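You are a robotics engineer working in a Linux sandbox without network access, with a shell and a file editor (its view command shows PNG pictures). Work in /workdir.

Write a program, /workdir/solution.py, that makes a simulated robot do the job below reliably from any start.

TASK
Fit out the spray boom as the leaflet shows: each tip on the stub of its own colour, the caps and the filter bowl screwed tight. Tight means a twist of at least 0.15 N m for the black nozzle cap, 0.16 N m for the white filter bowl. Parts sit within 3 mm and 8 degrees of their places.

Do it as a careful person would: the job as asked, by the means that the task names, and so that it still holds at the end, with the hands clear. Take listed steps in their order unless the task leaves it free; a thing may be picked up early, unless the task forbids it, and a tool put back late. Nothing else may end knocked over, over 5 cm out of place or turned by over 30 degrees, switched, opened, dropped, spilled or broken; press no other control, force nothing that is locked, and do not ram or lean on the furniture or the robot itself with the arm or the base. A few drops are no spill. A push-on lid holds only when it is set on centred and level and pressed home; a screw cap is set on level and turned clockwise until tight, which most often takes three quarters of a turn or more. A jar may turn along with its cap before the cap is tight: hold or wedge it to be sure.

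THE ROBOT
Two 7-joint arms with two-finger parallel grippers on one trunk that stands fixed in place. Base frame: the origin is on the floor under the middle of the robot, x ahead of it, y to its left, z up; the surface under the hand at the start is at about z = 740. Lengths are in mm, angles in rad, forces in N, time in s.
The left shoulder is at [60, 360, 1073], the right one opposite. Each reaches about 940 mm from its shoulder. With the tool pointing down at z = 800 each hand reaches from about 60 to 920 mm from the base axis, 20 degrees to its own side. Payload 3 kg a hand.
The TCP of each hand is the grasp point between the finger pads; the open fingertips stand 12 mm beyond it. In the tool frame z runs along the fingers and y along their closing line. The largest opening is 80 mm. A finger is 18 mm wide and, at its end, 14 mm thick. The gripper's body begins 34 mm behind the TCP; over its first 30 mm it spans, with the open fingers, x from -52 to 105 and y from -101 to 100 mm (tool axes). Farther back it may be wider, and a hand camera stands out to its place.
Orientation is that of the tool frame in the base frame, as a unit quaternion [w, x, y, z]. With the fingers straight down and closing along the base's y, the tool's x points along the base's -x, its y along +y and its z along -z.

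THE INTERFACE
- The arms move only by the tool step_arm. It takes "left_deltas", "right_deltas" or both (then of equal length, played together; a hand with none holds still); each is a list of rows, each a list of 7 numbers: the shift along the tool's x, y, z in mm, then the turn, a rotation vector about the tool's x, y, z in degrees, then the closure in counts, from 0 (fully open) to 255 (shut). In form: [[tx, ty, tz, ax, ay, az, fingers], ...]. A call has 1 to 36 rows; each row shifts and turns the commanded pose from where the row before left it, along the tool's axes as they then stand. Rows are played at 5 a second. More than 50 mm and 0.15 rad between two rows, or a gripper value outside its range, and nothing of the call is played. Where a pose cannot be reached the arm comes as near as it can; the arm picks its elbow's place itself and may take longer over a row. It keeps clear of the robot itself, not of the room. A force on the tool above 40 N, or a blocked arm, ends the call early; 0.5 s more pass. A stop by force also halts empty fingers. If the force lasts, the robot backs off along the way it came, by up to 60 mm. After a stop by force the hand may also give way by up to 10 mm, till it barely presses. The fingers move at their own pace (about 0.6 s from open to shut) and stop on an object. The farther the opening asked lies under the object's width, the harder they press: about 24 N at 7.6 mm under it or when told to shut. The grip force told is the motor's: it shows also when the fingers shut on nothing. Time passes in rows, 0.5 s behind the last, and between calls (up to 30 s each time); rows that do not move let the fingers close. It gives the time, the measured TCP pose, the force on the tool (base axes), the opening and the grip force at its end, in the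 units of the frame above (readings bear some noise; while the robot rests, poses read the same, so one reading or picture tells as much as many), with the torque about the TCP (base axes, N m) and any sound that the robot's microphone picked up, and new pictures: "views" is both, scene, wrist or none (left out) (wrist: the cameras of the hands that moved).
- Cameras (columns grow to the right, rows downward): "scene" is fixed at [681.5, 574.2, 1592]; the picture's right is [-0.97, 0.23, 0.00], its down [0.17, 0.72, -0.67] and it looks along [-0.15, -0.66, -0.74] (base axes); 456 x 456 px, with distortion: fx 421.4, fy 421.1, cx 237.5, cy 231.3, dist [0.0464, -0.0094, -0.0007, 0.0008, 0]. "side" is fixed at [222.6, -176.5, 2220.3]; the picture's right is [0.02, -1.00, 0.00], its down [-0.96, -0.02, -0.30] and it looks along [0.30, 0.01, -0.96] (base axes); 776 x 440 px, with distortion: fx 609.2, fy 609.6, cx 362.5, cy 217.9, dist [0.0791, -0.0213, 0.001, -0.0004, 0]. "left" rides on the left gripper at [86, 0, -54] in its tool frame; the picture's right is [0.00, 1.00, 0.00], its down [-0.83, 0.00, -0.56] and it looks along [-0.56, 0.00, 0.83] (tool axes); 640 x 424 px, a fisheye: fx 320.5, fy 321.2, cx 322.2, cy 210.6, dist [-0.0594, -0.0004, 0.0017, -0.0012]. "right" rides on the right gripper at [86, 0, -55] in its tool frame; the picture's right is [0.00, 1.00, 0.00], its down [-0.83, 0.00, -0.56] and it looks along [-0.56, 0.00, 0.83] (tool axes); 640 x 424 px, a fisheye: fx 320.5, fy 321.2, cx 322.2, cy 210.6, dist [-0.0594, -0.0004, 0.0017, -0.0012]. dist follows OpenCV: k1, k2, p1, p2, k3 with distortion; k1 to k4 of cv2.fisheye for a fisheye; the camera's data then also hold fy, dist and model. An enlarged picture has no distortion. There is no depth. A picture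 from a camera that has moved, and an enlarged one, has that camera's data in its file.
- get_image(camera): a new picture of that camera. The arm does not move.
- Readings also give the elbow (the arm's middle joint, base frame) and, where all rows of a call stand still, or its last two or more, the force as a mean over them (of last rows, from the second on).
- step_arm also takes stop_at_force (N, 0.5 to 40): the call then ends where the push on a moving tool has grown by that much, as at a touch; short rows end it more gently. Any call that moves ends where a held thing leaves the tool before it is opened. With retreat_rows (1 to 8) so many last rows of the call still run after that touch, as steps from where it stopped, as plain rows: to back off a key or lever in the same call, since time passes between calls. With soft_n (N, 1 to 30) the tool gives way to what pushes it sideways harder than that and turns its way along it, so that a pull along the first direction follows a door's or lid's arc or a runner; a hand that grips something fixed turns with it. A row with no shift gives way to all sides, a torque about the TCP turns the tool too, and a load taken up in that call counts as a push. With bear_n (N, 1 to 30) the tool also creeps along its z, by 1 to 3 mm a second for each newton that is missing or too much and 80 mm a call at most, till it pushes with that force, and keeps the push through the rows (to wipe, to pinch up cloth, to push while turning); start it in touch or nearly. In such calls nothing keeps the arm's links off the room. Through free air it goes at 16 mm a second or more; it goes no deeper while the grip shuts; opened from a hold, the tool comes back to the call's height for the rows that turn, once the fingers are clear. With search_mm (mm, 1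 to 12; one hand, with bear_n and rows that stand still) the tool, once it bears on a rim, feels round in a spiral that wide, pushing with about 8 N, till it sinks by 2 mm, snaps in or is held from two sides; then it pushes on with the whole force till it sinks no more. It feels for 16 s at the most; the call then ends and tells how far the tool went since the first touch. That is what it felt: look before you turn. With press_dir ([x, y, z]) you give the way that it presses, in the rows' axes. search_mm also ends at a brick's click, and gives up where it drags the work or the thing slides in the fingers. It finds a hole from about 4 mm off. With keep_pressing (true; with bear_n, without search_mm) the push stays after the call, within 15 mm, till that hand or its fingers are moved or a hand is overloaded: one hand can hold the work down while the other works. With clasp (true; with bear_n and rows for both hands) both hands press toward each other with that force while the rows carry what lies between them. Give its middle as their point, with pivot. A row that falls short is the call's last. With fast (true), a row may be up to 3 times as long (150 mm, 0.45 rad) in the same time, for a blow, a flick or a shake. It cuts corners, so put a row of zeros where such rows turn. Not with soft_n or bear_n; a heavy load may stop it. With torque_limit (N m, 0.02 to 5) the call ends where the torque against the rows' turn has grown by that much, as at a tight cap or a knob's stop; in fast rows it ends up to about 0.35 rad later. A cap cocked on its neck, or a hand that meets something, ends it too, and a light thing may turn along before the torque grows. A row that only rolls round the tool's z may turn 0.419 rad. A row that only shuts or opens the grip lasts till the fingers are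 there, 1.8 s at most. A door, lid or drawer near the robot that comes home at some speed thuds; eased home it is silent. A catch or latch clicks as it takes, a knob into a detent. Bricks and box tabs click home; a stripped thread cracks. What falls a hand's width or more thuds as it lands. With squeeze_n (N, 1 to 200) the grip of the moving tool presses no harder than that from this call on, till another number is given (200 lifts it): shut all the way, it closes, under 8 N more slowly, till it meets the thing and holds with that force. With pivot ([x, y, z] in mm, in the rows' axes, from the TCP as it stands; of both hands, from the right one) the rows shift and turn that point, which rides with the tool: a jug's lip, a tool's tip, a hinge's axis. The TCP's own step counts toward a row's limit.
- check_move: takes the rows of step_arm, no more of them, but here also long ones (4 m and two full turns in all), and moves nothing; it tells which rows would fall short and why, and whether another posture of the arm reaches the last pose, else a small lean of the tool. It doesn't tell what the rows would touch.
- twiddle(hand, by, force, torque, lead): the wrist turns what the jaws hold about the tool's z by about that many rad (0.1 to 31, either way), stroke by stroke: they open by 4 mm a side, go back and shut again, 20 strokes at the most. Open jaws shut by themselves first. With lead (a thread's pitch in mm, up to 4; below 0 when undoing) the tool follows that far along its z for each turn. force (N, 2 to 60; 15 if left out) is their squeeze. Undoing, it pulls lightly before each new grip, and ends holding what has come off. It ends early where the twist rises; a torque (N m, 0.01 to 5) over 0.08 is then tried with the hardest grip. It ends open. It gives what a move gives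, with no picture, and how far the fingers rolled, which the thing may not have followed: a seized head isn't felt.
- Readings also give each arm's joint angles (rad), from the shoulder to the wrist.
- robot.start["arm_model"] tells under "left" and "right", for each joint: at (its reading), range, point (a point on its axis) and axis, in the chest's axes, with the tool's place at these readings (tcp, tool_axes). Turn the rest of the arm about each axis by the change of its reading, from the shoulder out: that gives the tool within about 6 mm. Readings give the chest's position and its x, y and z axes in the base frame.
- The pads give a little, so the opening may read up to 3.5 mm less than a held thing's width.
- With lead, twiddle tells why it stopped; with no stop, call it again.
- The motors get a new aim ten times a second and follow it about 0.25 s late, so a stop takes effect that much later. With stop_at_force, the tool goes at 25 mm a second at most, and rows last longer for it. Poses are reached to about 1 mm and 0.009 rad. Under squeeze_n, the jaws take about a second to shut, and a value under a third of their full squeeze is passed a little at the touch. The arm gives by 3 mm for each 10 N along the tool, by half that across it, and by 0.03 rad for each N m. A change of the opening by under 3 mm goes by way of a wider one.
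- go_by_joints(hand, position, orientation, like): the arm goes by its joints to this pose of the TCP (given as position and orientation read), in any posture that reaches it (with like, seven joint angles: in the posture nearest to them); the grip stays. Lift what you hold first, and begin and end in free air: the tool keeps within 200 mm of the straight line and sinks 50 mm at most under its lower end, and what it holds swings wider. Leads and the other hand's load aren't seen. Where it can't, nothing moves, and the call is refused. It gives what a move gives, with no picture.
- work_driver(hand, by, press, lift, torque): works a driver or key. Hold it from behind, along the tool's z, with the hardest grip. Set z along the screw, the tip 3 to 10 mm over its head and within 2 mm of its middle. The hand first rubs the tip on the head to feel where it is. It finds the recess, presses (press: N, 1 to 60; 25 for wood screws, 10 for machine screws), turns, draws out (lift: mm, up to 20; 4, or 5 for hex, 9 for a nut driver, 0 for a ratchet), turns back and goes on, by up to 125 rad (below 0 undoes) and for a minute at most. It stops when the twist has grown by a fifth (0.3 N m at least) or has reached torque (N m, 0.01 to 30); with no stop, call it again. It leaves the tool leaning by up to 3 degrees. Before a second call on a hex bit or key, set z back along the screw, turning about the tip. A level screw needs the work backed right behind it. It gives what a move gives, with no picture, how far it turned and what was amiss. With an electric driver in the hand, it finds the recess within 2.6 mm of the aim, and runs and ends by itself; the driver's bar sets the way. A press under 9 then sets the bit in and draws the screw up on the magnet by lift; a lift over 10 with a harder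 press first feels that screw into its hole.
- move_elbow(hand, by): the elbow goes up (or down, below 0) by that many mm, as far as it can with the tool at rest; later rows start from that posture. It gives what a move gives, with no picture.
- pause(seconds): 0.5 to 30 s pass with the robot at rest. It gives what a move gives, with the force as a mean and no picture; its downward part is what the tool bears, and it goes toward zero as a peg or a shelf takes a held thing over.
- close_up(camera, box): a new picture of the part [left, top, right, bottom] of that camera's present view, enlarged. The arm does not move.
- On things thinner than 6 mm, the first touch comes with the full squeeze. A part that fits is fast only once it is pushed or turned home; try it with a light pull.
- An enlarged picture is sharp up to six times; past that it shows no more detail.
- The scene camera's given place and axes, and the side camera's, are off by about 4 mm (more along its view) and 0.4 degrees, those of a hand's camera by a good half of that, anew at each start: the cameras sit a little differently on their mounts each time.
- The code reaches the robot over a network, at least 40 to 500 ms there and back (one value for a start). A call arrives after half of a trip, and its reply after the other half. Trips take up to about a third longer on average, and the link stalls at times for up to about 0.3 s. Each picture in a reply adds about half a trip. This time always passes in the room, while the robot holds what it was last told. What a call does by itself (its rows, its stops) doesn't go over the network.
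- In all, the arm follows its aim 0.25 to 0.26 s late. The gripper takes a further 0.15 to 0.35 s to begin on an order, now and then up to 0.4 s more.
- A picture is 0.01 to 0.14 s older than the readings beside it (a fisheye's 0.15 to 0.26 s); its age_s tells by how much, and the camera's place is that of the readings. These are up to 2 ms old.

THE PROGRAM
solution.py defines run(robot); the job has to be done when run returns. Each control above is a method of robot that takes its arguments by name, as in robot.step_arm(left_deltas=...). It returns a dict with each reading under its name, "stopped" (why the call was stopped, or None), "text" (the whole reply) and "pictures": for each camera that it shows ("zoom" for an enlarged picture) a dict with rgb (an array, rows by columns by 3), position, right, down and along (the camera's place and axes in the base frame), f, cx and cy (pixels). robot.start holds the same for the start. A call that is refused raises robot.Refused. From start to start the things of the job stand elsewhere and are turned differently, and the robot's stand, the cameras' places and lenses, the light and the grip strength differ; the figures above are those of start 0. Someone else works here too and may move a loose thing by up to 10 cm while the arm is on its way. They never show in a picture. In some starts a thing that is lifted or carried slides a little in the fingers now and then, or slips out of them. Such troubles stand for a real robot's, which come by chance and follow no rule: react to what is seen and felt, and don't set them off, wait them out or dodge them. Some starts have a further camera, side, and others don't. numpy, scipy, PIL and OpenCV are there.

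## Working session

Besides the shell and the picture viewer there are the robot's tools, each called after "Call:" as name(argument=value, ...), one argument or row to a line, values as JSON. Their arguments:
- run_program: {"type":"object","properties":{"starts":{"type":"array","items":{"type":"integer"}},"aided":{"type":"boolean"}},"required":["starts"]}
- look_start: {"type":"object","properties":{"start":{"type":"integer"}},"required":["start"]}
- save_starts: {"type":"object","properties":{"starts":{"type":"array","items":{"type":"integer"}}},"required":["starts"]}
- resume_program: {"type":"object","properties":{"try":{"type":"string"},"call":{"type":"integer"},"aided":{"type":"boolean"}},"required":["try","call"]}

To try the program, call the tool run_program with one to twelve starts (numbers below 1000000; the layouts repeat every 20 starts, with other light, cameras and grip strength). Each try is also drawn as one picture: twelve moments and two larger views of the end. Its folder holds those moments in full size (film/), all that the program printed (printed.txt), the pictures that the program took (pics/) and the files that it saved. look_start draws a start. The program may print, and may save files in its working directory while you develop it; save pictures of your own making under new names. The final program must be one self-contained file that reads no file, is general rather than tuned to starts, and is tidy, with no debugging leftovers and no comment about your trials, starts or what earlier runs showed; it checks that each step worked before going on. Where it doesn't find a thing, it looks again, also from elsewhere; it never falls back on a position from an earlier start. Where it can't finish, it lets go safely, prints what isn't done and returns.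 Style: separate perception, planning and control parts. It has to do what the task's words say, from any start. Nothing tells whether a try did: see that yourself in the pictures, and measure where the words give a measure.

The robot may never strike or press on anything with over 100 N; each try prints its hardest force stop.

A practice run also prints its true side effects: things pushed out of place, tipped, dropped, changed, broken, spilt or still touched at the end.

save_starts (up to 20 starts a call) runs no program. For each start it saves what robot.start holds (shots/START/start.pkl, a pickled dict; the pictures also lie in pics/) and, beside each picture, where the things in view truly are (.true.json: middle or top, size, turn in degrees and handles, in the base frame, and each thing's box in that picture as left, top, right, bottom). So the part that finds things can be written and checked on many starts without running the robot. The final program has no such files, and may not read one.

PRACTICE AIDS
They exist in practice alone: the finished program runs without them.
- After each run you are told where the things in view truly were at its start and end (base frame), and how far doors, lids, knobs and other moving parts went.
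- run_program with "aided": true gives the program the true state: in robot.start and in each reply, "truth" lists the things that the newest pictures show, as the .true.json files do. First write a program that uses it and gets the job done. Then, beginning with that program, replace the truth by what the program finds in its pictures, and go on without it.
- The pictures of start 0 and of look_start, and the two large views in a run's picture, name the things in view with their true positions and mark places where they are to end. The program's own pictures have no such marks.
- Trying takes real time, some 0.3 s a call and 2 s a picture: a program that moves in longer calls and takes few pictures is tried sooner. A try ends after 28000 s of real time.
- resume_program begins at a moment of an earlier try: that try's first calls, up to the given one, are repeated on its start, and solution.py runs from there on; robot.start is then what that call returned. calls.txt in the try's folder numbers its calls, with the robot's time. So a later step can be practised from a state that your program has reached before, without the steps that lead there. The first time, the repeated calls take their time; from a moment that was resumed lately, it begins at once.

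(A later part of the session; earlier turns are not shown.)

```bash
cd /workdir; ls; wc -l src/*.py; cat dev/build.sh
```

```text
dev
pics
runs
shots
solution.py
src
src_bak_023
start0
  316 src/a_things.py
  463 src/b_perception.py
  445 src/c_planning.py
  179 src/d_control.py
  404 src/e_job.py
 1807 total
#!/bin/bash
# build.sh [dev [extra.py]]
cd /workdir; cat src/[a-z]_*.py > solution.py
if [ "$1" = dev ]; then cat dev/hook.py >> solution.py; [ -n "$2" ] && cat $2 >> solution.py; fi
python3 -c "import ast;ast.parse(open('solution.py').read())" && wc -l solution.py
```

```bash
cd /workdir; cat src/a_things.py src/b_perception.py
```

```text
"""Fit out the spray boom: strainers, cores, tips, caps, filter screen and bowl.

Lengths are in mm and angles in degrees, in the base frame, unless a name says otherwise.
The file has five parts: the things, perception, planning, control and the job itself.
"""
import heapq
from contextlib import suppress
from dataclasses import dataclass, field, replace
from functools import cached_property, lru_cache
from itertools import islice, product

import cv2
import numpy as np
from scipy.optimize import least_squares, linear_sum_assignment
from scipy.spatial.transform import Rotation
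from scipy.stats import theilslopes

# ======================================================================================
# The things
# ======================================================================================

TABLE = 740.0
UP = np.array([0.0, 0.0, 1.0])

# A hand's camera and fingers, in the tool's frame.
CAMERA = np.array([86.0, 0.0, -54.5])
CAMERA_AXES = np.array([[0, 1, 0], [-0.827, 0, -0.562], [-0.562, 0, 0.827]])    # right, down, along
FINGERTIP, PAD = 12.4, 9.0


def unit(v):
    return v / np.maximum(np.linalg.norm(v, axis=-1, keepdims=True), 1e-9)


def heading(angle):
    return np.array([np.cos(np.radians(angle)), np.sin(np.radians(angle)), 0.0])


def bearing(v):
    return float(np.degrees(np.arctan2(v[1], v[0])))


def wrap(angle):
    return (angle + 180.0) % 360.0 - 180.0


class Shape:
    """A solid of revolution, given by its half section as (radius, height above the foot)."""

    GRID, BELOW = 10, 40

    def __init__(self, section, rims, walls, holds=(), lying=(90.0,), rights_from=0.0):
        self.section = np.array(section, float)
        self.rims = rims                    # (radius, height, weight) of the sharp circles
        self.walls = walls                  # (radius, from, to, weight) of the cylinders
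        self.holds = holds                  # heights down to which the fingers may hold it
        self.lying = lying                  # leans of its axis when it lies on its side
        self.rights_from = rights_from      # let go at a smaller lean, it falls on its foot
        self.radius, self.height = self.section.max(0)
        solid = np.zeros((110 * self.GRID, 30 * self.GRID), np.uint8)
        outline = (self.section + [0, self.BELOW]) * self.GRID
        cv2.fillPoly(solid, [np.round(outline).astype(np.int32)], 1)
        self.solid = cv2.erode(solid, np.ones((5, 5))).astype(bool)
        self.levels = np.arange(0.25, self.height, 0.5)
        rows = solid[((self.levels + self.BELOW) * self.GRID).astype(int)]
        self.girths = (rows * np.arange(rows.shape[1])).max(1) / self.GRID

    def contains(self, points):
        row = np.clip((points[..., 2] + self.BELOW) * self.GRID, 0, len(self.solid) - 1)
        column = np.minimum(np.hypot(points[..., 0], points[..., 1]) * self.GRID, self.solid.shape[1] - 1)
        return self.solid[row.astype(int), column.astype(int)]

    def depth(self, axis):
        """How far the lowest point lies under the middle of the foot."""
        return float(np.max(self.section @ [np.hypot(axis[0], axis[1]), -axis[2]]))


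STRAINER = Shape(
    section=[(0, 0), (4.9, 0), (4.9, 3), (4.7, 3), (4.7, 18), (6.9, 18), (6.9, 26), (3.3, 26), (3.3, 21), (0, 21)],
    rims=[(6.9, 25.9, 1), (3.3, 26, 1), (6.9, 18.2, 1), (4.9, 0.2, 1), (4.9, 3, 1)],
    walls=[(6.9, 18.5, 25.5, 1), (4.7, 3.5, 17.5, 1)],
    holds=[19.0], lying=(83.0,), rights_from=12.0)
CORE = Shape(
    section=[(1.4, 0), (6.6, 0), (6.6, 11), (5.7, 12), (1.4, 12)],
    rims=[(1.4, 12, 3), (5.7, 12, 0.7), (6.6, 11, 0.7), (6.6, 0.2, 0.7), (1.4, 0, 2)],
    walls=[(6.8, 0.5, 10.5, 1)],
    holds=[6.0], rights_from=30.0)
TIP = Shape(
    section=[(7.4, 0), (9.5, 0), (9.5, 9), (5.6, 9), (5.6, 16), (4.2, 17.3), (1.1, 17.3), (1.1, 6.5), (7.4, 6.5)],
    rims=[(1.1, 17.3, 1.5), (4.2, 17.3, 0.6), (5.6, 16, 1), (9.5, 8.8, 1), (9.5, 0.2, 1), (7.4, 0, 1)],
    walls=[(9.5, 0.5, 8.5, 1), (5.6, 9.5, 15.5, 1)],
    holds=[2.0, 10.5], lying=(121.0, 90.0), rights_from=47.0)
CAP = Shape(
    section=[(12.4, 0), (15.6, 0), (15.6, 21), (14.8, 22), (6.2, 22), (6.2, 19), (12.4, 19)],
    rims=[(6.2, 22, 2), (15.3, 21.6, 1), (15.6, 0.3, 1), (12.4, 0, 1)],
    walls=[(15.8, 1, 20.5, 1)],
    holds=[7.5], rights_from=40.0)
SCREEN = Shape(
    section=[(7.9, 0), (10.9, 0), (10.9, 5), (10.4, 5), (10.4, 39), (10.9, 39), (10.9, 43), (9.9, 44), (7.9, 44)],
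    rims=[(7.9, 44, 1), (9.9, 44, 0.7), (10.9, 43, 1), (10.9, 39, 1), (10.9, 5, 1), (10.9, 0.8, 1), (7.9, 0, 1)],
    walls=[(10.4, 6, 38, 1)],
    holds=[29.0], rights_from=18.0)
BOWL = Shape(
    section=[(17.4, 0), (21.2, 0), (21.2, 14), (20.6, 14), (20.6, 47.2), (18, 50), (0, 50), (0, 47), (17.4, 47)],
    rims=[(18, 50.2, 1), (20.6, 47.2, 1), (21, 0.5, 0.7), (17.4, 0, 1)],
    walls=[(20.6, 15, 46, 1)],
    holds=[30.0], rights_from=22.0)

# The sockets of the boom have their heights from the mouth.
STUB = Shape(
    section=[(0, -36), (22, -36), (22, -33), (12, -33), (12, -2.3), (10.75, 0), (8.1, 0), (7.3, -1), (7.3, -14), (0, -14)],
    rims=[(22, -33.4, 1), (22, -36, 0.5), (12, -33, 0.7), (10.75, 0, 1), (8.1, 0, 1), (12, -2.3, 0.7)],
    walls=[(12, -32, -12, 1)])
NECK = Shape(
    section=[(0, -38), (22, -38), (22, -17), (20, -15), (17, -15), (17, -2), (15.6, 0), (12.4, 0), (11.4, -1),
             (11.4, -10), (0, -10)],
    rims=[(15.6, 0, 1), (12.4, 0, 1), (17, -2, 0.7), (22, -17, 0.7), (20, -15, 0.5)],
    walls=[(17, -14, -3, 0.7)])
STUB_MOUTH, NECK_MOUTH, RING = TABLE + 76, TABLE + 62, TABLE + 43
LEAD = 1.3      # of the threads, for each turn
TWISTS = (0.22, 0.22, 0.22, 0.21, 0.20, 0.19, 0.19)     # N m, for each round of screwing: a weak grip may slip
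COLOURS = ("green", "yellow", "red", "blue")


@dataclass(frozen=True)
class Kind:
    """A kind of part. The heights are those of its foot over the mouth of its socket."""
    name: str
    shape: Shape
    colour: str
    meets: float            # where it comes level with what is already there
    guided: float           # from where on it may be let go
    seat: float             # where it rests when it is let go
    tight: float = None     # where it is when it has been screwed down


KINDS = {kind.name: kind for kind in [
    *(Kind(colour + " tip", TIP, colour, 6.0, 4.2, 0.0) for colour in COLOURS),
    Kind("screen", SCREEN, "orange", 0.0, -4.0, -10.0),
    Kind("bowl", BOWL, "white", 34.0, -3.0, -7.5, tight=-12.0),
    Kind("strainer", STRAINER, "white", 0.0, -14.0, -32.0),
    Kind("core", CORE, "brass", 0.0, -2.5, -6.0),
    Kind("cap", CAP, "black", 17.5, -2.0, -6.0, tight=-10.0)]}

# The leaflet's steps, each as a list of (kind, socket).
STEPS = [[("strainer", colour) for colour in COLOURS],
         [("core", colour) for colour in COLOURS],
         [(colour + " tip", colour) for colour in COLOURS],
         [("cap", colour) for colour in COLOURS],
         [("screen", "filter")],
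         [("bowl", "filter")]]


@dataclass(eq=False)
class Pose:
    """Where a round thing is: the middle of its foot and the direction from foot to top."""
    foot: np.ndarray
    axis: np.ndarray = field(default_factory=UP.copy)

    def at(self, height):
        return self.foot + height * self.axis

    @property
    def lean(self):
        return float(np.degrees(np.arccos(np.clip(self.axis[2], -1, 1))))


@dataclass(eq=False)
class Part:
    kind: Kind
    pose: Pose
    score: float = 0.0

    @property
    def middle(self):
        return self.pose.at(self.kind.shape.height / 2)

    @property
    def floor(self):
        return self.pose.foot[2] - self.kind.shape.depth(self.pose.axis)

    def overlaps(self, other):
        return np.linalg.norm((self.middle - other.middle)[:2]) < 0.9 * (self.kind.shape.radius + other.kind.shape.radius)


def resting(shape, middle, floor, lean=0.0, direction=0.0):
    """The pose of a shape that rests on a floor, with its middle over a point."""
    axis = np.sin(np.radians(lean)) * heading(direction) + np.cos(np.radians(lean)) * UP
    foot = np.asarray(middle, float) - axis * shape.height / 2
    foot[2] = floor + shape.depth(axis)
    return Pose(foot, axis)


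@dataclass(eq=False)
class Socket:
    name: str
    shape: Shape
    mouth: np.ndarray
    fitted: set = field(default_factory=set)        # the kinds that have been let go in or on it
    turned: float = 0.0                             # how far its cap or bowl has been screwed (rad)

    @property
    def radius(self):
        return 12.0 if self.shape is STUB else 17.0


class Trouble(Exception):
    """A step did not work."""


class Hopeless(Trouble):
    """Trying again will not help."""


class Stuck(Trouble):
    """An arm does not get somewhere from where it is."""


class Dropped(Trouble):
    """A part has left the fingers."""

    def __init__(self, message, position):
        super().__init__(message)
        self.position = position


class Bench:
    """What is known of the workplace. Its own axes start at the filter neck: ahead and left.

    Obstacles are upright blocks: rows of x, y, angle, half length, half width, rounding, top.
    """

    PLATE = (0, 0, 34, 138, 0, 8)
    FITTINGS = [(0, 0, 0, 186, 8, 32), (0, 196, 10, 8, 0, 36), (0, -196, 10, 8, 0, 36),
                (0, 117, 14, 8, 0, 39), (0, -117, 14, 8, 0, 39), (28, 0, 10, 10, 0, 35), (45, 0, 9, 0, 6, 31),
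                *((ahead, left, 0, 0, 5, 13) for ahead in (-26, 26) for left in (-130, 130))]
    LEAFLET_LEAN = 30.0

    def __init__(self, stubs):
        self.sockets = {colour: Socket(colour, STUB, mouth) for colour, mouth in stubs.items()}
        self.sockets["filter"] = Socket("filter", NECK, np.r_[np.mean(list(stubs.values()), 0)[:2], NECK_MOUTH])
        self.wall = -np.inf     # how far left the wall on the right is
        self.leaflet = None     # middle of its front edge, the way it faces away, half its width
        self.boards = []
        self.rim = None         # the outline of the table
        self.bare = np.zeros((0, 3))
        self.parts = []
        self.failed = []        # poses of a hand in which a grasp did not work
        self.doubted = []       # parts that a closer look did not bear out

    @property
    def angle(self):
        mouths = sorted((socket.mouth for socket in self.sockets.values()), key=lambda mouth: mouth[1])
        return bearing(mouths[-1] - mouths[0]) - 90

    def place(self, ahead, left, height=TABLE):
        ahead, left = np.asarray(ahead, float)[..., None], np.asarray(left, float)[..., None]
        origin = np.r_[self.sockets["filter"].mouth[:2], height]
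        return origin + ahead * heading(self.angle) + left * heading(self.angle + 90)

    def _block(self, ahead, left, length, width, rounding, height):
        return [*self.place(ahead, left)[:2], self.angle, length, width, rounding, TABLE + height]

    def floors(self):
        return [self._block(*self.PLATE), *self.boards]

    def boom(self, without=None):
        blocks = [self._block(*fitting) for fitting in self.FITTINGS]
        for socket in self.sockets.values():
            x, y, z = socket.mouth
            blocks += [[x, y, 0, 0, 0, 22, RING + 1], [x, y, 0, 0, 0, socket.radius, z]]
            blocks += [[x, y, 0, 0, 0, kind.shape.radius, z + kind.seat + kind.shape.height]
                       for kind in socket.fitted if socket is not without]
        return blocks

    def obstacles(self, without=None):
        """All blocks but those of one part, or of what stands on one socket."""
        parts = [block_of(part) for part in self.parts if part is not without]
        return np.array(self.floors() + self.boom(without) + parts)

    def floor_at(self, point, slack=0.0):
        floors = np.array(self.floors())
        return float(np.max(floors[beside(point[None], floors)[0] < slack, 6], initial=TABLE))

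    def from_edge(self, point):
        """Distance of a point from the table's edge; below zero off the table."""
        return cv2.pointPolygonTest(self.rim, (float(point[0]), float(point[1])), True)

    def from_screens(self, points):
        """Distance of points from the wall and the leaflet; below zero behind them."""
        distance = (points - self.place(0, 0)) @ heading(self.angle + 90) - self.wall
        if self.leaflet is not None:
            middle, away, half_width = self.leaflet
            lean = np.radians(self.LEAFLET_LEAN)
            before = (middle - points) @ (np.cos(lean) * away - np.sin(lean) * UP)
            aside = np.abs((points - middle) @ np.cross(UP, away)) - half_width
            distance = np.minimum(distance, np.maximum(before, aside))
        return distance


def block_of(part):
    shape, pose = part.kind.shape, part.pose
    top = pose.foot[2] + shape.depth(-pose.axis)
    length = np.hypot(*pose.axis[:2]) * shape.height / 2
    if length < 2:
        return [*part.middle[:2], 0, 0, 0, shape.radius, top]
    return [*part.middle[:2], bearing(pose.axis), length, shape.radius, 1, top]


def beside(points, blocks):
    """Level distance of each point from each block; below zero over it."""
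    x, y, angle, length, width, rounding, _ = blocks.T
    dx, dy = points[:, :1] - x, points[:, 1:2] - y
    cos, sin = np.cos(np.radians(angle)), np.sin(np.radians(angle))
    u, v = np.abs(dx * cos + dy * sin) - length, np.abs(dy * cos - dx * sin) - width
    return np.hypot(np.maximum(u, 0), np.maximum(v, 0)) + np.minimum(np.maximum(u, v), 0) - rounding


# ======================================================================================
# Perception
# ======================================================================================

class View:
    """A picture with its camera; mount is the camera's calibrated offset (mm, then rad)."""

    def __init__(self, picture, mount=None):
        self.picture = picture
        self.rgb = picture["rgb"]
        self.focal = picture["f"]
        self.adjust(np.zeros(6) if mount is None else mount)

    def adjust(self, mount):
        given = Rotation.from_matrix(np.c_[self.picture["right"], self.picture["down"], self.picture["along"]])
        self.eye = self.picture["position"] + given.apply(mount[:3])
        self.axes = (given * Rotation.from_rotvec(mount[3:])).as_matrix()

    def project(self, points):
        return pixels(self.picture, (points - self.eye) @ self.axes)

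    def shows(self, points, border=3):
        uv = self.project(points)
        return ((uv >= border) & (uv < np.array(self.rgb.shape[1::-1]) - border)).all(-1)

    def point(self, uv, height):
        """The point at that height which a pixel of an enlarged picture shows."""
        ray = self.axes @ np.r_[(np.asarray(uv) - [self.picture["cx"], self.picture["cy"]]) / self.focal, 1]
        return self.eye + ray * (height - self.eye[2]) / ray[2]

    def scale(self, point):
        """Pixels to the mm at a point."""
        return float(np.linalg.norm(self.project(point + self.axes[:, 0]) - self.project(point)))


def pixels(lens, local):
    """Pixels of points given in a camera's own axes."""
< truncated lines 356-498 >
... pixel = kind.shape, view.project(near)
    stances = [(0.0, [(0, 0)]), *((0.04, list(product([lean], range(0, 360, 12)))) for lean in shape.lying)]
    if shape is not SCREEN:
        stances.append((0.06, [(180, 0)]))
    floors = {TABLE, *(floor[6] for floor in bench.floors())}
    best = Part(kind, None, -1.0)
    for (handicap, stance), floor in product(stances, floors):
        middle = view.point(pixel, resting(shape, near, floor, stance[0][0]).at(shape.height / 2)[2])
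        if bench.floor_at(middle, -span - 6) <= floor <= bench.floor_at(middle, span + 6) and (
                best.score < enough or handicap == 0):
            pose, score = search(view, shape, [resting(shape, middle, floor, *angles) for angles in stance], span)
            part = Part(kind, pose, score - handicap)
            if not bench.floor_at(part.middle, -3) <= floor <= bench.floor_at(part.middle, 8):
                part.score -= 0.2
            best = max(best, part, key=lambda part: part.score)
    if best.pose is not None:
        best.pose = refine(view, shape, best.pose, 2 * np.eye(3)[:2], [0.15 * UP] if 10 < best.pose.lean < 170 else [])
    return best


def locate_held(view, shape, expected, closing, hold):
    """The pose of a part that is pinched at some height between fingers closing along a direction, and its score.

    One picture tells little of its depth: a clear shift is taken as a slide up or down, and its
    pitch changes only on clear evidence.
    """
    pinch = expected.at(hold)
    sight = unit(pinch - view.eye)
    square = np.cross(sight, closing)
    axes = Rotation.from_rotvec(np.outer((-45, -32, -22, -14, 14, 22, 32, 45), closing), degrees=True).apply(expected.axis)
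    pose, score = search(view, shape, [expected], 2, level=False)
    for poses in ([expected], [Pose(pinch - hold * axis, axis) for axis in axes]):
        other, other_score = search(view, shape, poses, 9, level=False)
        if other_score > score + 0.12:
            pose, score = other, other_score
    pose = refine(view, shape, pose, [square, closing, sight], [0.1 * closing])
    axis = pose.axis if np.linalg.norm(np.cross(pose.axis, expected.axis)) > 1.2 / shape.height else expected.axis
    middle = pinch + (shape.height / 2 - hold) * axis
    shift = (pose.at(shape.height / 2) - middle) @ square
    slide = UP / square[2] if abs(shift) > 0.9 and abs(square[2]) > 0.3 else square
    return refine(view, shape, Pose(pinch - hold * axis + shift * slide, axis), [slide, closing]), score


def locate_fitted(view, kind, socket):
    """How far the foot of a part is over the mouth of its socket; None unless it is seen upright there."""
    shape, mouth, lowest = kind.shape, socket.mouth, kind.seat if kind.tight is None else kind.tight
    cover = (TIP if shape is CAP else socket.shape, mouth)
    upright = [Pose(mouth + rise * UP) for rise in np.arange(lowest - 1, kind.meets + 1)]
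    cocked = [resting(shape, mouth, mouth[2] + lowest, *angles) for angles in product((16, 26), range(0, 360, 30))]
    pose, score = search(view, shape, upright, 0.6, cover)
    if score < max(0.45, search(view, shape, cocked, 1.5, cover)[1] - 0.08):
        return None
    pose = refine(view, shape, Pose(np.r_[mouth[:2], pose.foot[2]]), np.diag([0.1, 0.1, 1.0]), cover=cover)
    if shape is STRAINER and not lighter_than_mouth(view, outline(view, shape, pose, cover)[0], socket):
        return None
    return float(pose.foot[2] - mouth[2])


def lighter_than_mouth(view, points, socket):
    """Whether what lies within some points is lighter than the rim of a stub; its empty bore is darker."""
    brightness, outside = tints(view)[..., 2], np.ones(view.rgb.shape[:2], np.uint8)
    blot(view, outside, points)
    rim = view.project(socket.mouth + 9.4 * np.array([heading(angle) for angle in range(0, 360, 6)]))
    return not outside.all() and np.percentile(brightness[outside == 0], 75) > np.median(sample(brightness, rim[None])) + 0.15


def calibrate(sightings, sockets):
    """Offsets of the hand cameras, and the sockets' exact places, from (hand, socket, view)s."""
    hands = sorted({hand for hand, _, _ in sightings})
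    mounts = {hand: np.zeros(6) for hand in hands}
    heights = np.array([socket.mouth[2] for socket in sockets])

    def apply(values):
        mounts.update(zip(hands, values[:6 * len(hands)].reshape(-1, 6)))
        for socket, mouth in zip(sockets, values[6 * len(hands):].reshape(-1, 3)):
            socket.mouth = mouth.copy()

    def misses(values):
        apply(values)
        out = [(np.array([socket.mouth[2] for socket in sockets]) - heights) / 0.15]
        out += [mount / [3, 3, 3, 0.005, 0.005, 0.005] for mount in mounts.values()]
        for hand, socket, view, local in seen:
            view.adjust(mounts[hand])
            miss, sight = view.eye + view.axes @ local - socket.mouth, unit(view.axes @ local)
            out.append((miss - 0.8 * sight * (sight @ miss)) * 1500 / np.linalg.norm(local))
        return np.concatenate(out)

    for span in (12, 3, 2):
        seen = []
        for hand, socket, view in sightings:
            view.adjust(mounts[hand])
            pose, score = search(view, socket.shape, [Pose(socket.mouth)], span)
            if score > 0.35:
                pose = refine(view, socket.shape, pose, 3 * np.eye(3))
                seen.append((hand, socket, view, (pose.foot - view.eye) @ view.axes))
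        values = np.concatenate([*mounts.values(), *(socket.mouth for socket in sockets)])
        fit = least_squares(misses, values, loss="soft_l1", f_scale=2.0, x_scale="jac")
        apply(fit.x)
    if {socket for _, socket, _, _ in seen} != set(sockets) or len(seen) < 0.7 * len(sightings):
        raise Trouble("the boom's stubs are not clear in the pictures")
    return mounts, float(np.sqrt(np.mean(fit.fun ** 2)))


# ---- Colours: what is where on the bench

def tints(view):
    """Red and blue against green, and brightness, as logarithms."""
    red, green, blue = np.log(cv2.GaussianBlur(view.rgb, (0, 0), 1.0).astype(np.float32) + 4).transpose(2, 0, 1)
    return np.dstack([red - green, blue - green, (red + green + blue) / 3])


def table_tint(view):
    """The commonest colour of a picture that shows mostly table."""
    values = tints(view)[::4, ::4].reshape(-1, 3)
    counts, reds, blues = np.histogram2d(values[:, 0], values[:, 1], np.linspace(-0.6, 0.6, 81))
    row, column = np.unravel_index(cv2.GaussianBlur(counts, (0, 0), 1.0).argmax(), counts.shape)
    return np.array([reds[row:row + 2].mean(), blues[column:column + 2].mean()])


def colour_masks(view, tint):
    """Which pixels have which colour, judged against the table's own."""
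    values = tints(view)
    few = values[::4, ::4].reshape(-1, 3)
    table = np.r_[tint, np.median(few[:, 2])]
    for _ in range(3):
        close = few[np.abs(few[:, :2] - table[:2]).max(1) < 0.06]
        if len(close) > 500:
            table = np.median(close, 0)
    red, blue, bright = (values - table).transpose(2, 0, 1)
    return {
        "table": (np.abs(red) < 0.07) & (blue > -0.11) & (blue < 0.055) & (bright > -0.8),
        "white": (np.abs(red + 0.04) < 0.1) & (blue > 0.055) & (blue < 0.22) & (bright > -0.42),
        "black": (np.abs(red + 0.02) < 0.12) & (blue > 0.045) & (bright < -0.55),
        "wood": (np.abs(red - 0.19) < 0.1) & (blue < -0.15) & (blue > -0.45),
        "brass": (np.abs(red - 0.21) < 0.13) & (blue < -0.47) & (blue > -1.1),
        "yellow": (np.abs(red - 0.14) < 0.16) & (blue < -1.1),
        "orange": (red > 0.36) & (red < 0.9) & (blue < -0.4),
        "red": (red > 0.65) & (blue > -0.35),
        "green": (red < -0.5) & (blue < 0.05),
        "blue": (red < -0.22) & (blue > 0.5)}


def blobs(view, mask, height):
    """The patches of a mask, largest first, as (place at that height, area in square mm)."""
    mask = cv2.morphologyEx(mask.astype(np.uint8), cv2.MORPH_OPEN, np.ones((3, 3)))
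    _, _, stats, centres = cv2.connectedComponentsWithStats(mask)
    places = [view.point(centre, height) for centre in centres[1:]]
    areas = [size / view.scale(place) ** 2 for size, place in zip(stats[1:, 4], places)]
    return sorted(zip(places, areas), key=lambda blob: -blob[1])


def find_stubs(pictures):
    """The mouth of each stub, roughly, from (view, masks) that show the coloured rings."""
    stubs = {}
    for colour in COLOURS:
        found = []
        for view, masks in pictures:
            for place, area in blobs(view, masks[colour], RING)[:3]:
                if area > 450:
                    found.append(search(view, STUB, [Pose(np.r_[place[:2], STUB_MOUTH])], 14))
        pose, score = max(found, key=lambda match: match[1], default=(None, 0))
        if score < 0.3:
            raise Trouble(f"the {colour} stub is not in sight")
        stubs[colour] = pose.foot
    spread = np.linalg.svd(list(stubs.values()) - np.mean(list(stubs.values()), 0))[1]
    if spread[1] > 15 or not 230 < spread[0] < 290:
        raise Trouble("the stubs that were found do not make a boom")
    return stubs


def chart(pictures, points, names):
    """For points over the table: which of them are in sight, and which show which colours."""
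    seen = np.zeros(points.shape[:2], bool)
    shown = {name: seen.copy() for name in names}
    for view, masks in pictures:
        inside = view.shows(points)
        columns, rows = np.round(view.project(points[inside])).astype(int).T
        seen |= inside
        for name in names:
            shown[name][inside] |= masks[name][rows, columns]
    return seen, shown


def find_wall(pictures, bench):
    """How far to the right bare table is seen."""
    lefts = np.arange(-250, -900, -4.0)
    _, shown = chart(pictures, bench.place(*np.meshgrid(np.arange(-160, 60, 4.0), lefts)), ["table"])
    ends = np.flatnonzero(shown["table"].mean(1) < 0.15)
    return float(lefts[ends[0] if len(ends) else -1])


def map_bench(pictures, bench):
    """Enter the bare table, the wooden boards and the leaflet."""
    cell = 2.0
    grid = bench.place(*np.meshgrid(np.arange(-330, 440, cell), np.arange(bench.wall + 20, 660, cell)), TABLE + 10)
    _, shown = chart(pictures, grid, ["table", "wood", "white"])
    table = cv2.morphologyEx(shown["table"].astype(np.uint8), cv2.MORPH_OPEN, np.ones((3, 3)))
    bench.rim = cv2.convexHull(grid[cv2.erode(table, np.ones((9, 9))) > 0][:, :2].astype(np.float32))
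    bench.bare = grid[::10, ::10][cv2.erode(table, np.ones((21, 21)), borderValue=0)[::10, ::10] > 0] - 10 * UP

    def patches(mask, least):
        mask = cv2.morphologyEx((mask & (table == 0)).astype(np.uint8), cv2.MORPH_CLOSE, np.ones((3, 3)))
        _, labels, stats, _ = cv2.connectedComponentsWithStats(cv2.morphologyEx(mask, cv2.MORPH_OPEN, np.ones((7, 7))))
        return [labels == k for k in np.argsort(-stats[:, 4]) if k and stats[k, 4] * cell ** 2 > least]

    bench.boards = []
    for patch in patches(shown["wood"], 4000):
        (x, y), (length, width), angle = cv2.minAreaRect(grid[patch][:, :2].astype(np.float32))
        height = 20 if min(length, width) > 85 else 12
        bench.boards.append([x, y, angle, length / 2, width / 2, 0, TABLE + height])
    for patch in patches(shown["white"], 8000)[:1]:
        rows = np.flatnonzero(patch.any(1))
        front = grid[rows, patch[rows].argmax(1)]
        slope, offset, _, _ = theilslopes(front[:, 0], front[:, 1], method="joint")
        along = front[np.abs(front[:, 0] - offset - slope * front[:, 1]) < 10, 1]
        middle = (along.min() + along.max()) / 2
        bench.leaflet = (np.array([offset + slope * middle, middle, TABLE + 4]), unit(np.array([1, -slope, 0])),
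                         max(np.ptp(along) / 2, 205.0) + 5)


def blot(view, free, corners):
    """Take what a convex body hides out of a mask."""
    if len(corners) > 2 and ((corners - view.eye) @ view.axes[:, 2] > 20).all():
        hull = cv2.convexHull(np.round(view.project(corners)).astype(np.int32))
        cv2.fillConvexPoly(free, hull, 0)


def corners_of(block, margin, bottom=TABLE):
    x, y, angle, length, width, rounding, top = block
    turns = np.radians(np.arange(15, 360, 30))
    u = np.sign(np.cos(turns)) * length + (rounding + margin) * np.cos(turns)
    v = np.sign(np.sin(turns)) * width + (rounding + margin) * np.sin(turns)
    ring = np.outer(u, heading(angle)) + np.outer(v, heading(angle + 90)) + [x, y, 0]
    return np.vstack([ring + (top + margin) * UP, ring + bottom * UP])


def find_parts(view, masks, bench):
    """The loose parts that a wide picture from a hand's camera shows."""
    free = np.ones(view.rgb.shape[:2], np.uint8)
    fingers = np.array(list(product((-PAD - 3, PAD + 3), (-70, 70), (-25, FINGERTIP + 3))))
    blot(view, free, view.eye + (fingers - CAMERA) @ CAMERA_AXES.T @ view.axes.T)
    for block in bench.boom():
        blot(view, free, corners_of(block, 2, min(block[6], TABLE + 16)))
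    if bench.leaflet is not None:
        middle, away, half_width = bench.leaflet
        rise = 200 * (UP + np.tan(np.radians(bench.LEAFLET_LEAN)) * away)
        blot(view, free, np.array([middle + side * half_width * np.cross(UP, away) + up * rise
                                   for side in (-1, 1) for up in (0, 1)]))
    parts = []
    for kind in KINDS.values():
        size = np.pi * kind.shape.radius ** 2
        for place, area in blobs(view, masks[kind.colour] & (free > 0), TABLE + 0.7 * kind.shape.height):
            column, row = view.project(place).astype(int)
            if not 0.25 < area / size < 3.2 or not free[row, column]:
                continue
            if bench.from_screens(place) < 0 or bench.from_edge(place) < 0:
                continue
            part = locate(view, bench, kind, place, 6 + kind.shape.height / 4, enough=0.55)
            if part.score > (0.25 if kind.shape is TIP else 0.4) and coloured(view, masks, part):
                part.score -= 0.1 * sum(other.kind is kind and other.overlaps(part) for other in bench.doubted)
                parts.append(part)
                blot(view, free, corners_of(block_of(part), 1.5, part.floor))
    return parts


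def coloured(view, masks, part):
    """Whether a part's colour fills much of its outline, and not its surroundings."""
    kind, inside = part.kind, np.ones(view.rgb.shape[:2], np.uint8)
    blot(view, inside, outline(view, kind.shape, part.pose)[0])
    away = cv2.distanceTransform(inside, cv2.DIST_L2, 3) / view.scale(part.middle)
    mask, around = masks[kind.colour], (away > 1.5) & (away < 4)
    least = 0.15 if kind.shape in (STRAINER, SCREEN) else 0.3
    return bool(around.any() and (away == 0).any() and mask[away == 0].mean() > mask[around].mean() + least)


def merge_parts(parts):
    """Of several sightings of one place, keep the clearest."""
    kept = []
    for part in sorted(parts, key=lambda part: -part.score):
        if not any(part.overlaps(other) for other in kept):
            kept.append(part)
    return kept
```

```bash
cd /workdir; sed -n 36,190p src/b_perception.py
```

```text
def pixels(lens, local):
    """Pixels of points given in a camera's own axes."""
    flat = local[..., :2] / np.maximum(local[..., 2:], 1e-3)
    if lens.get("model") == "fisheye":
        tangent = np.maximum(np.linalg.norm(flat, axis=-1, keepdims=True), 1e-9)
        angle = np.arctan(tangent)
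        flat = flat / tangent * angle * np.polyval([*lens["dist"][::-1], 1], angle ** 2)
    return flat * [lens["f"], lens.get("fy", lens["f"])] + [lens["cx"], lens["cy"]]


@lru_cache(maxsize=3)
def tones(view, blur):
    """A picture, smoothed, on a scale that has about the same grain in light and shade."""
    return cv2.GaussianBlur(np.sqrt(view.rgb.astype(np.float32) + 8) * 16, (0, 0), blur)


def sample(image, uv):
    uv = uv.astype(np.float32)
    return cv2.remap(image, uv[..., 0], uv[..., 1], cv2.INTER_LINEAR, borderMode=cv2.BORDER_REPLICATE)


# ---- Shapes: finding a known solid by its edges

def outline(view, shape, pose, cover=None):
    """The edges of a shape that the camera sees: points, tangents and weights.

    cover is (shape, point) of a solid on the same axis that hides some of it.
    """
    to_eye = view.eye - pose.foot
    front = unit(to_eye - (to_eye @ pose.axis) * pose.axis + [1e-6, 2e-6, 3e-6])
    frame = np.array([front, np.cross(pose.axis, front), pose.axis])
    eye = frame @ to_eye
    spacing = shape.radius / 12
    pieces = []
    for radius, height, weight in shape.rims:
        a = np.linspace(0, 2 * np.pi, max(16, int(2 * np.pi * radius / spacing)), endpoint=False)
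        pieces.append(np.c_[radius * np.cos(a), radius * np.sin(a), height + 0 * a,
                            -np.sin(a), np.cos(a), 0 * a, weight + 0 * a])
    for radius, low, high, weight in shape.walls:
        if eye[0] > 1.5 * radius:
            x = radius ** 2 / eye[0]
            heights = np.arange(low, high, spacing * np.linalg.norm(eye) / eye[0])
            for y in np.sqrt(radius ** 2 - x ** 2) * np.array([-1, 1]):
                pieces.append(np.array([[x, y, z, 0, 0, 1, weight] for z in heights]))
    edges = np.vstack(pieces)
    rays = edges[:, None, :3] + unit(eye - edges[:, :3])[:, None] * np.geomspace(0.5, 70, 36)[:, None]
    hidden = shape.contains(rays).any(1)
    if cover is not None:
        hidden |= cover[0].contains(rays - frame @ (cover[1] - pose.foot)).any(1)
    edges = edges[~hidden]
    return pose.foot + edges[:, :3] @ frame, edges[:, 3:6] @ frame, edges[:, 6]


def across(view, points, tangents):
    """Pixels of edge points, and the directions across the edge there."""
    uv = view.project(points)
    along = unit(view.project(points + 0.01 * tangents) - uv)
    return uv, np.c_[-along[:, 1], along[:, 0]]


def search(view, shape, poses, span, cover=None, level=True):
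    """The best of some poses, each shifted by up to span, and its score (1: all edges there).

    The shift is level, or else square to the line of sight.
    """
    middle = poses[0].at(shape.height / 2)
    scale = view.scale(middle)
    zoom = min(1.5, 26 / shape.radius / scale)
    shifts = int(np.ceil(span * scale * zoom))
    half = shifts + int((np.ptp(shape.section[:, 1]) + shape.radius + 25) * scale * zoom)
    corner = view.project(middle) - half / zoom
    grid = np.dstack(np.meshgrid(*[np.arange(2 * half + 1.0)] * 2)) / zoom + corner
    patch = sample(tones(view, round(max(0.6, 0.7 / zoom), 1)), grid)
    down, right = np.gradient(patch, axis=(0, 1))
    xx, yy, xy = (right * right).sum(2), (down * down).sum(2), (right * down).sum(2)
    slant = np.array([xx - yy, 2 * xy]) / (xx + yy + 12)
    windows = np.lib.stride_tricks.sliding_window_view(slant, (2 * shifts + 1,) * 2, (1, 2))
    best, best_score = poses[0], -1.0
    for pose in poses:
        points, tangents, weights = outline(view, shape, pose, cover)
        if len(points) < 10:
            continue
        uv, normals = across(view, points, tangents)
        x, y = np.clip(np.round((uv - corner) * zoom).astype(int) - shifts, 0, windows.shape[1] - 1).T
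        wanted = np.array([normals[:, 0] ** 2 - normals[:, 1] ** 2, 2 * normals.prod(1)]) * weights / weights.sum()
        scores = np.tensordot(wanted.astype(np.float32), windows[:, y, x], 2)
        row, column = np.unravel_index(scores.argmax(), scores.shape)
        if scores[row, column] > best_score:
            centre = points.mean(0)
            plane = np.eye(3)[:2] if level else np.linalg.svd([centre - view.eye])[2][1:]
            rate = (view.project(centre + plane) - view.project(centre)).T
            step = np.linalg.solve(rate, np.array([column - shifts, row - shifts]) / zoom) @ plane
            best, best_score = Pose(pose.foot + step, pose.axis), float(scores[row, column])
    return best, best_score


def nearest_edges(view, points, tangents, reach):
    """For model edges, the picture's edges within reach (pixels), with how sure each is."""
    uv, normals = across(view, points, tangents)
    offsets = np.arange(-np.ceil(reach) - 2, np.ceil(reach) + 3)
    profile = sample(tones(view, 1.0), uv[:, None] + normals[:, None] * offsets[:, None])
    strength = np.linalg.norm(profile[:, 2:] - profile[:, :-2], axis=2) / 2
    before, here, after = strength[:, :-2], strength[:, 1:-1], strength[:, 2:]
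    peaks = ((here >= before) & (here > after)) * here * np.exp(-(offsets[2:-2] / reach) ** 2)
    pick = np.arange(len(uv)), peaks.argmax(1)
    a, b, c = before[pick], here[pick], after[pick]
    offset = offsets[2:-2][pick[1]] + np.clip(0.5 * (a - c) / np.minimum(a - 2 * b + c, -1e-6), -0.5, 0.5)
    sure = (peaks[pick] > 0) * view.shows(points) * b ** 2 / (b ** 2 + 9)
    return uv + normals * offset[:, None], normals, sure


def refine(view, shape, pose, shifts, turns=(), cover=None):
    """Fit a pose closely to the picture's edges.

    shifts (mm) and turns (rotation vectors, rad) are the ways in which it may move, each as long
    as it is likely to be off.
    """
    shifts, turns = np.reshape(shifts, (-1, 3)), np.reshape(turns, (-1, 3))
    start, pivot = pose, pose.at(shape.height / 2)
    scale = view.scale(pivot)

    def posed(amounts):
        turn = Rotation.from_rotvec(amounts[len(shifts):] @ turns)
        return Pose(pivot + turn.apply(start.foot - pivot) + amounts[:len(shifts)] @ shifts, turn.apply(start.axis))

    amounts = np.zeros(len(shifts) + len(turns))
    for reach in np.maximum(np.array([0.09, 0.07, 0.05, 0.04, 0.04, 0.04]) * shape.radius ** 0.5 * 3 * scale, 1.5):
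        points, tangents, weights = outline(view, shape, pose, cover)
        if len(points) < 10:
            break
        found, normals, sure = nearest_edges(view, points, tangents, reach)
        uv = view.project(points)
        miss = ((found - uv) * normals).sum(1)
        motions = [*shifts[:, None], *(np.cross(turn, points - pivot) for turn in turns)]
        rates = np.array([((view.project(points + 0.01 * m) - uv) * normals).sum(1) * 100 for m in motions]).T
        trust = weights * sure ** 2 / (1 + (2 * miss / reach) ** 2) / (0.3 * scale) ** 2
        amounts = amounts + np.linalg.solve((rates.T * trust) @ rates + np.eye(len(amounts)),
                                            rates.T @ (trust * miss) - amounts)
        pose = posed(amounts)
    return pose


def locate(view, bench, kind, near, span, enough=1.0):
    """The loose part of a kind near a point: standing, upside down or lying, as it fits best."""
    shape, pixel = kind.shape, view.project(near)
    stances = [(0.0, [(0, 0)]), *((0.04, list(product([lean], range(0, 360, 12)))) for lean in shape.lying)]
    if shape is not SCREEN:
        stances.append((0.06, [(180, 0)]))
    floors = {TABLE, *(floor[6] for floor in bench.floors())}
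    best = Part(kind, None, -1.0)
    for (handicap, stance), floor in product(stances, floors):
        middle = view.point(pixel, resting(shape, near, floor, stance[0][0]).at(shape.height / 2)[2])
        if bench.floor_at(middle, -span - 6) <= floor <= bench.floor_at(middle, span + 6) and (
```

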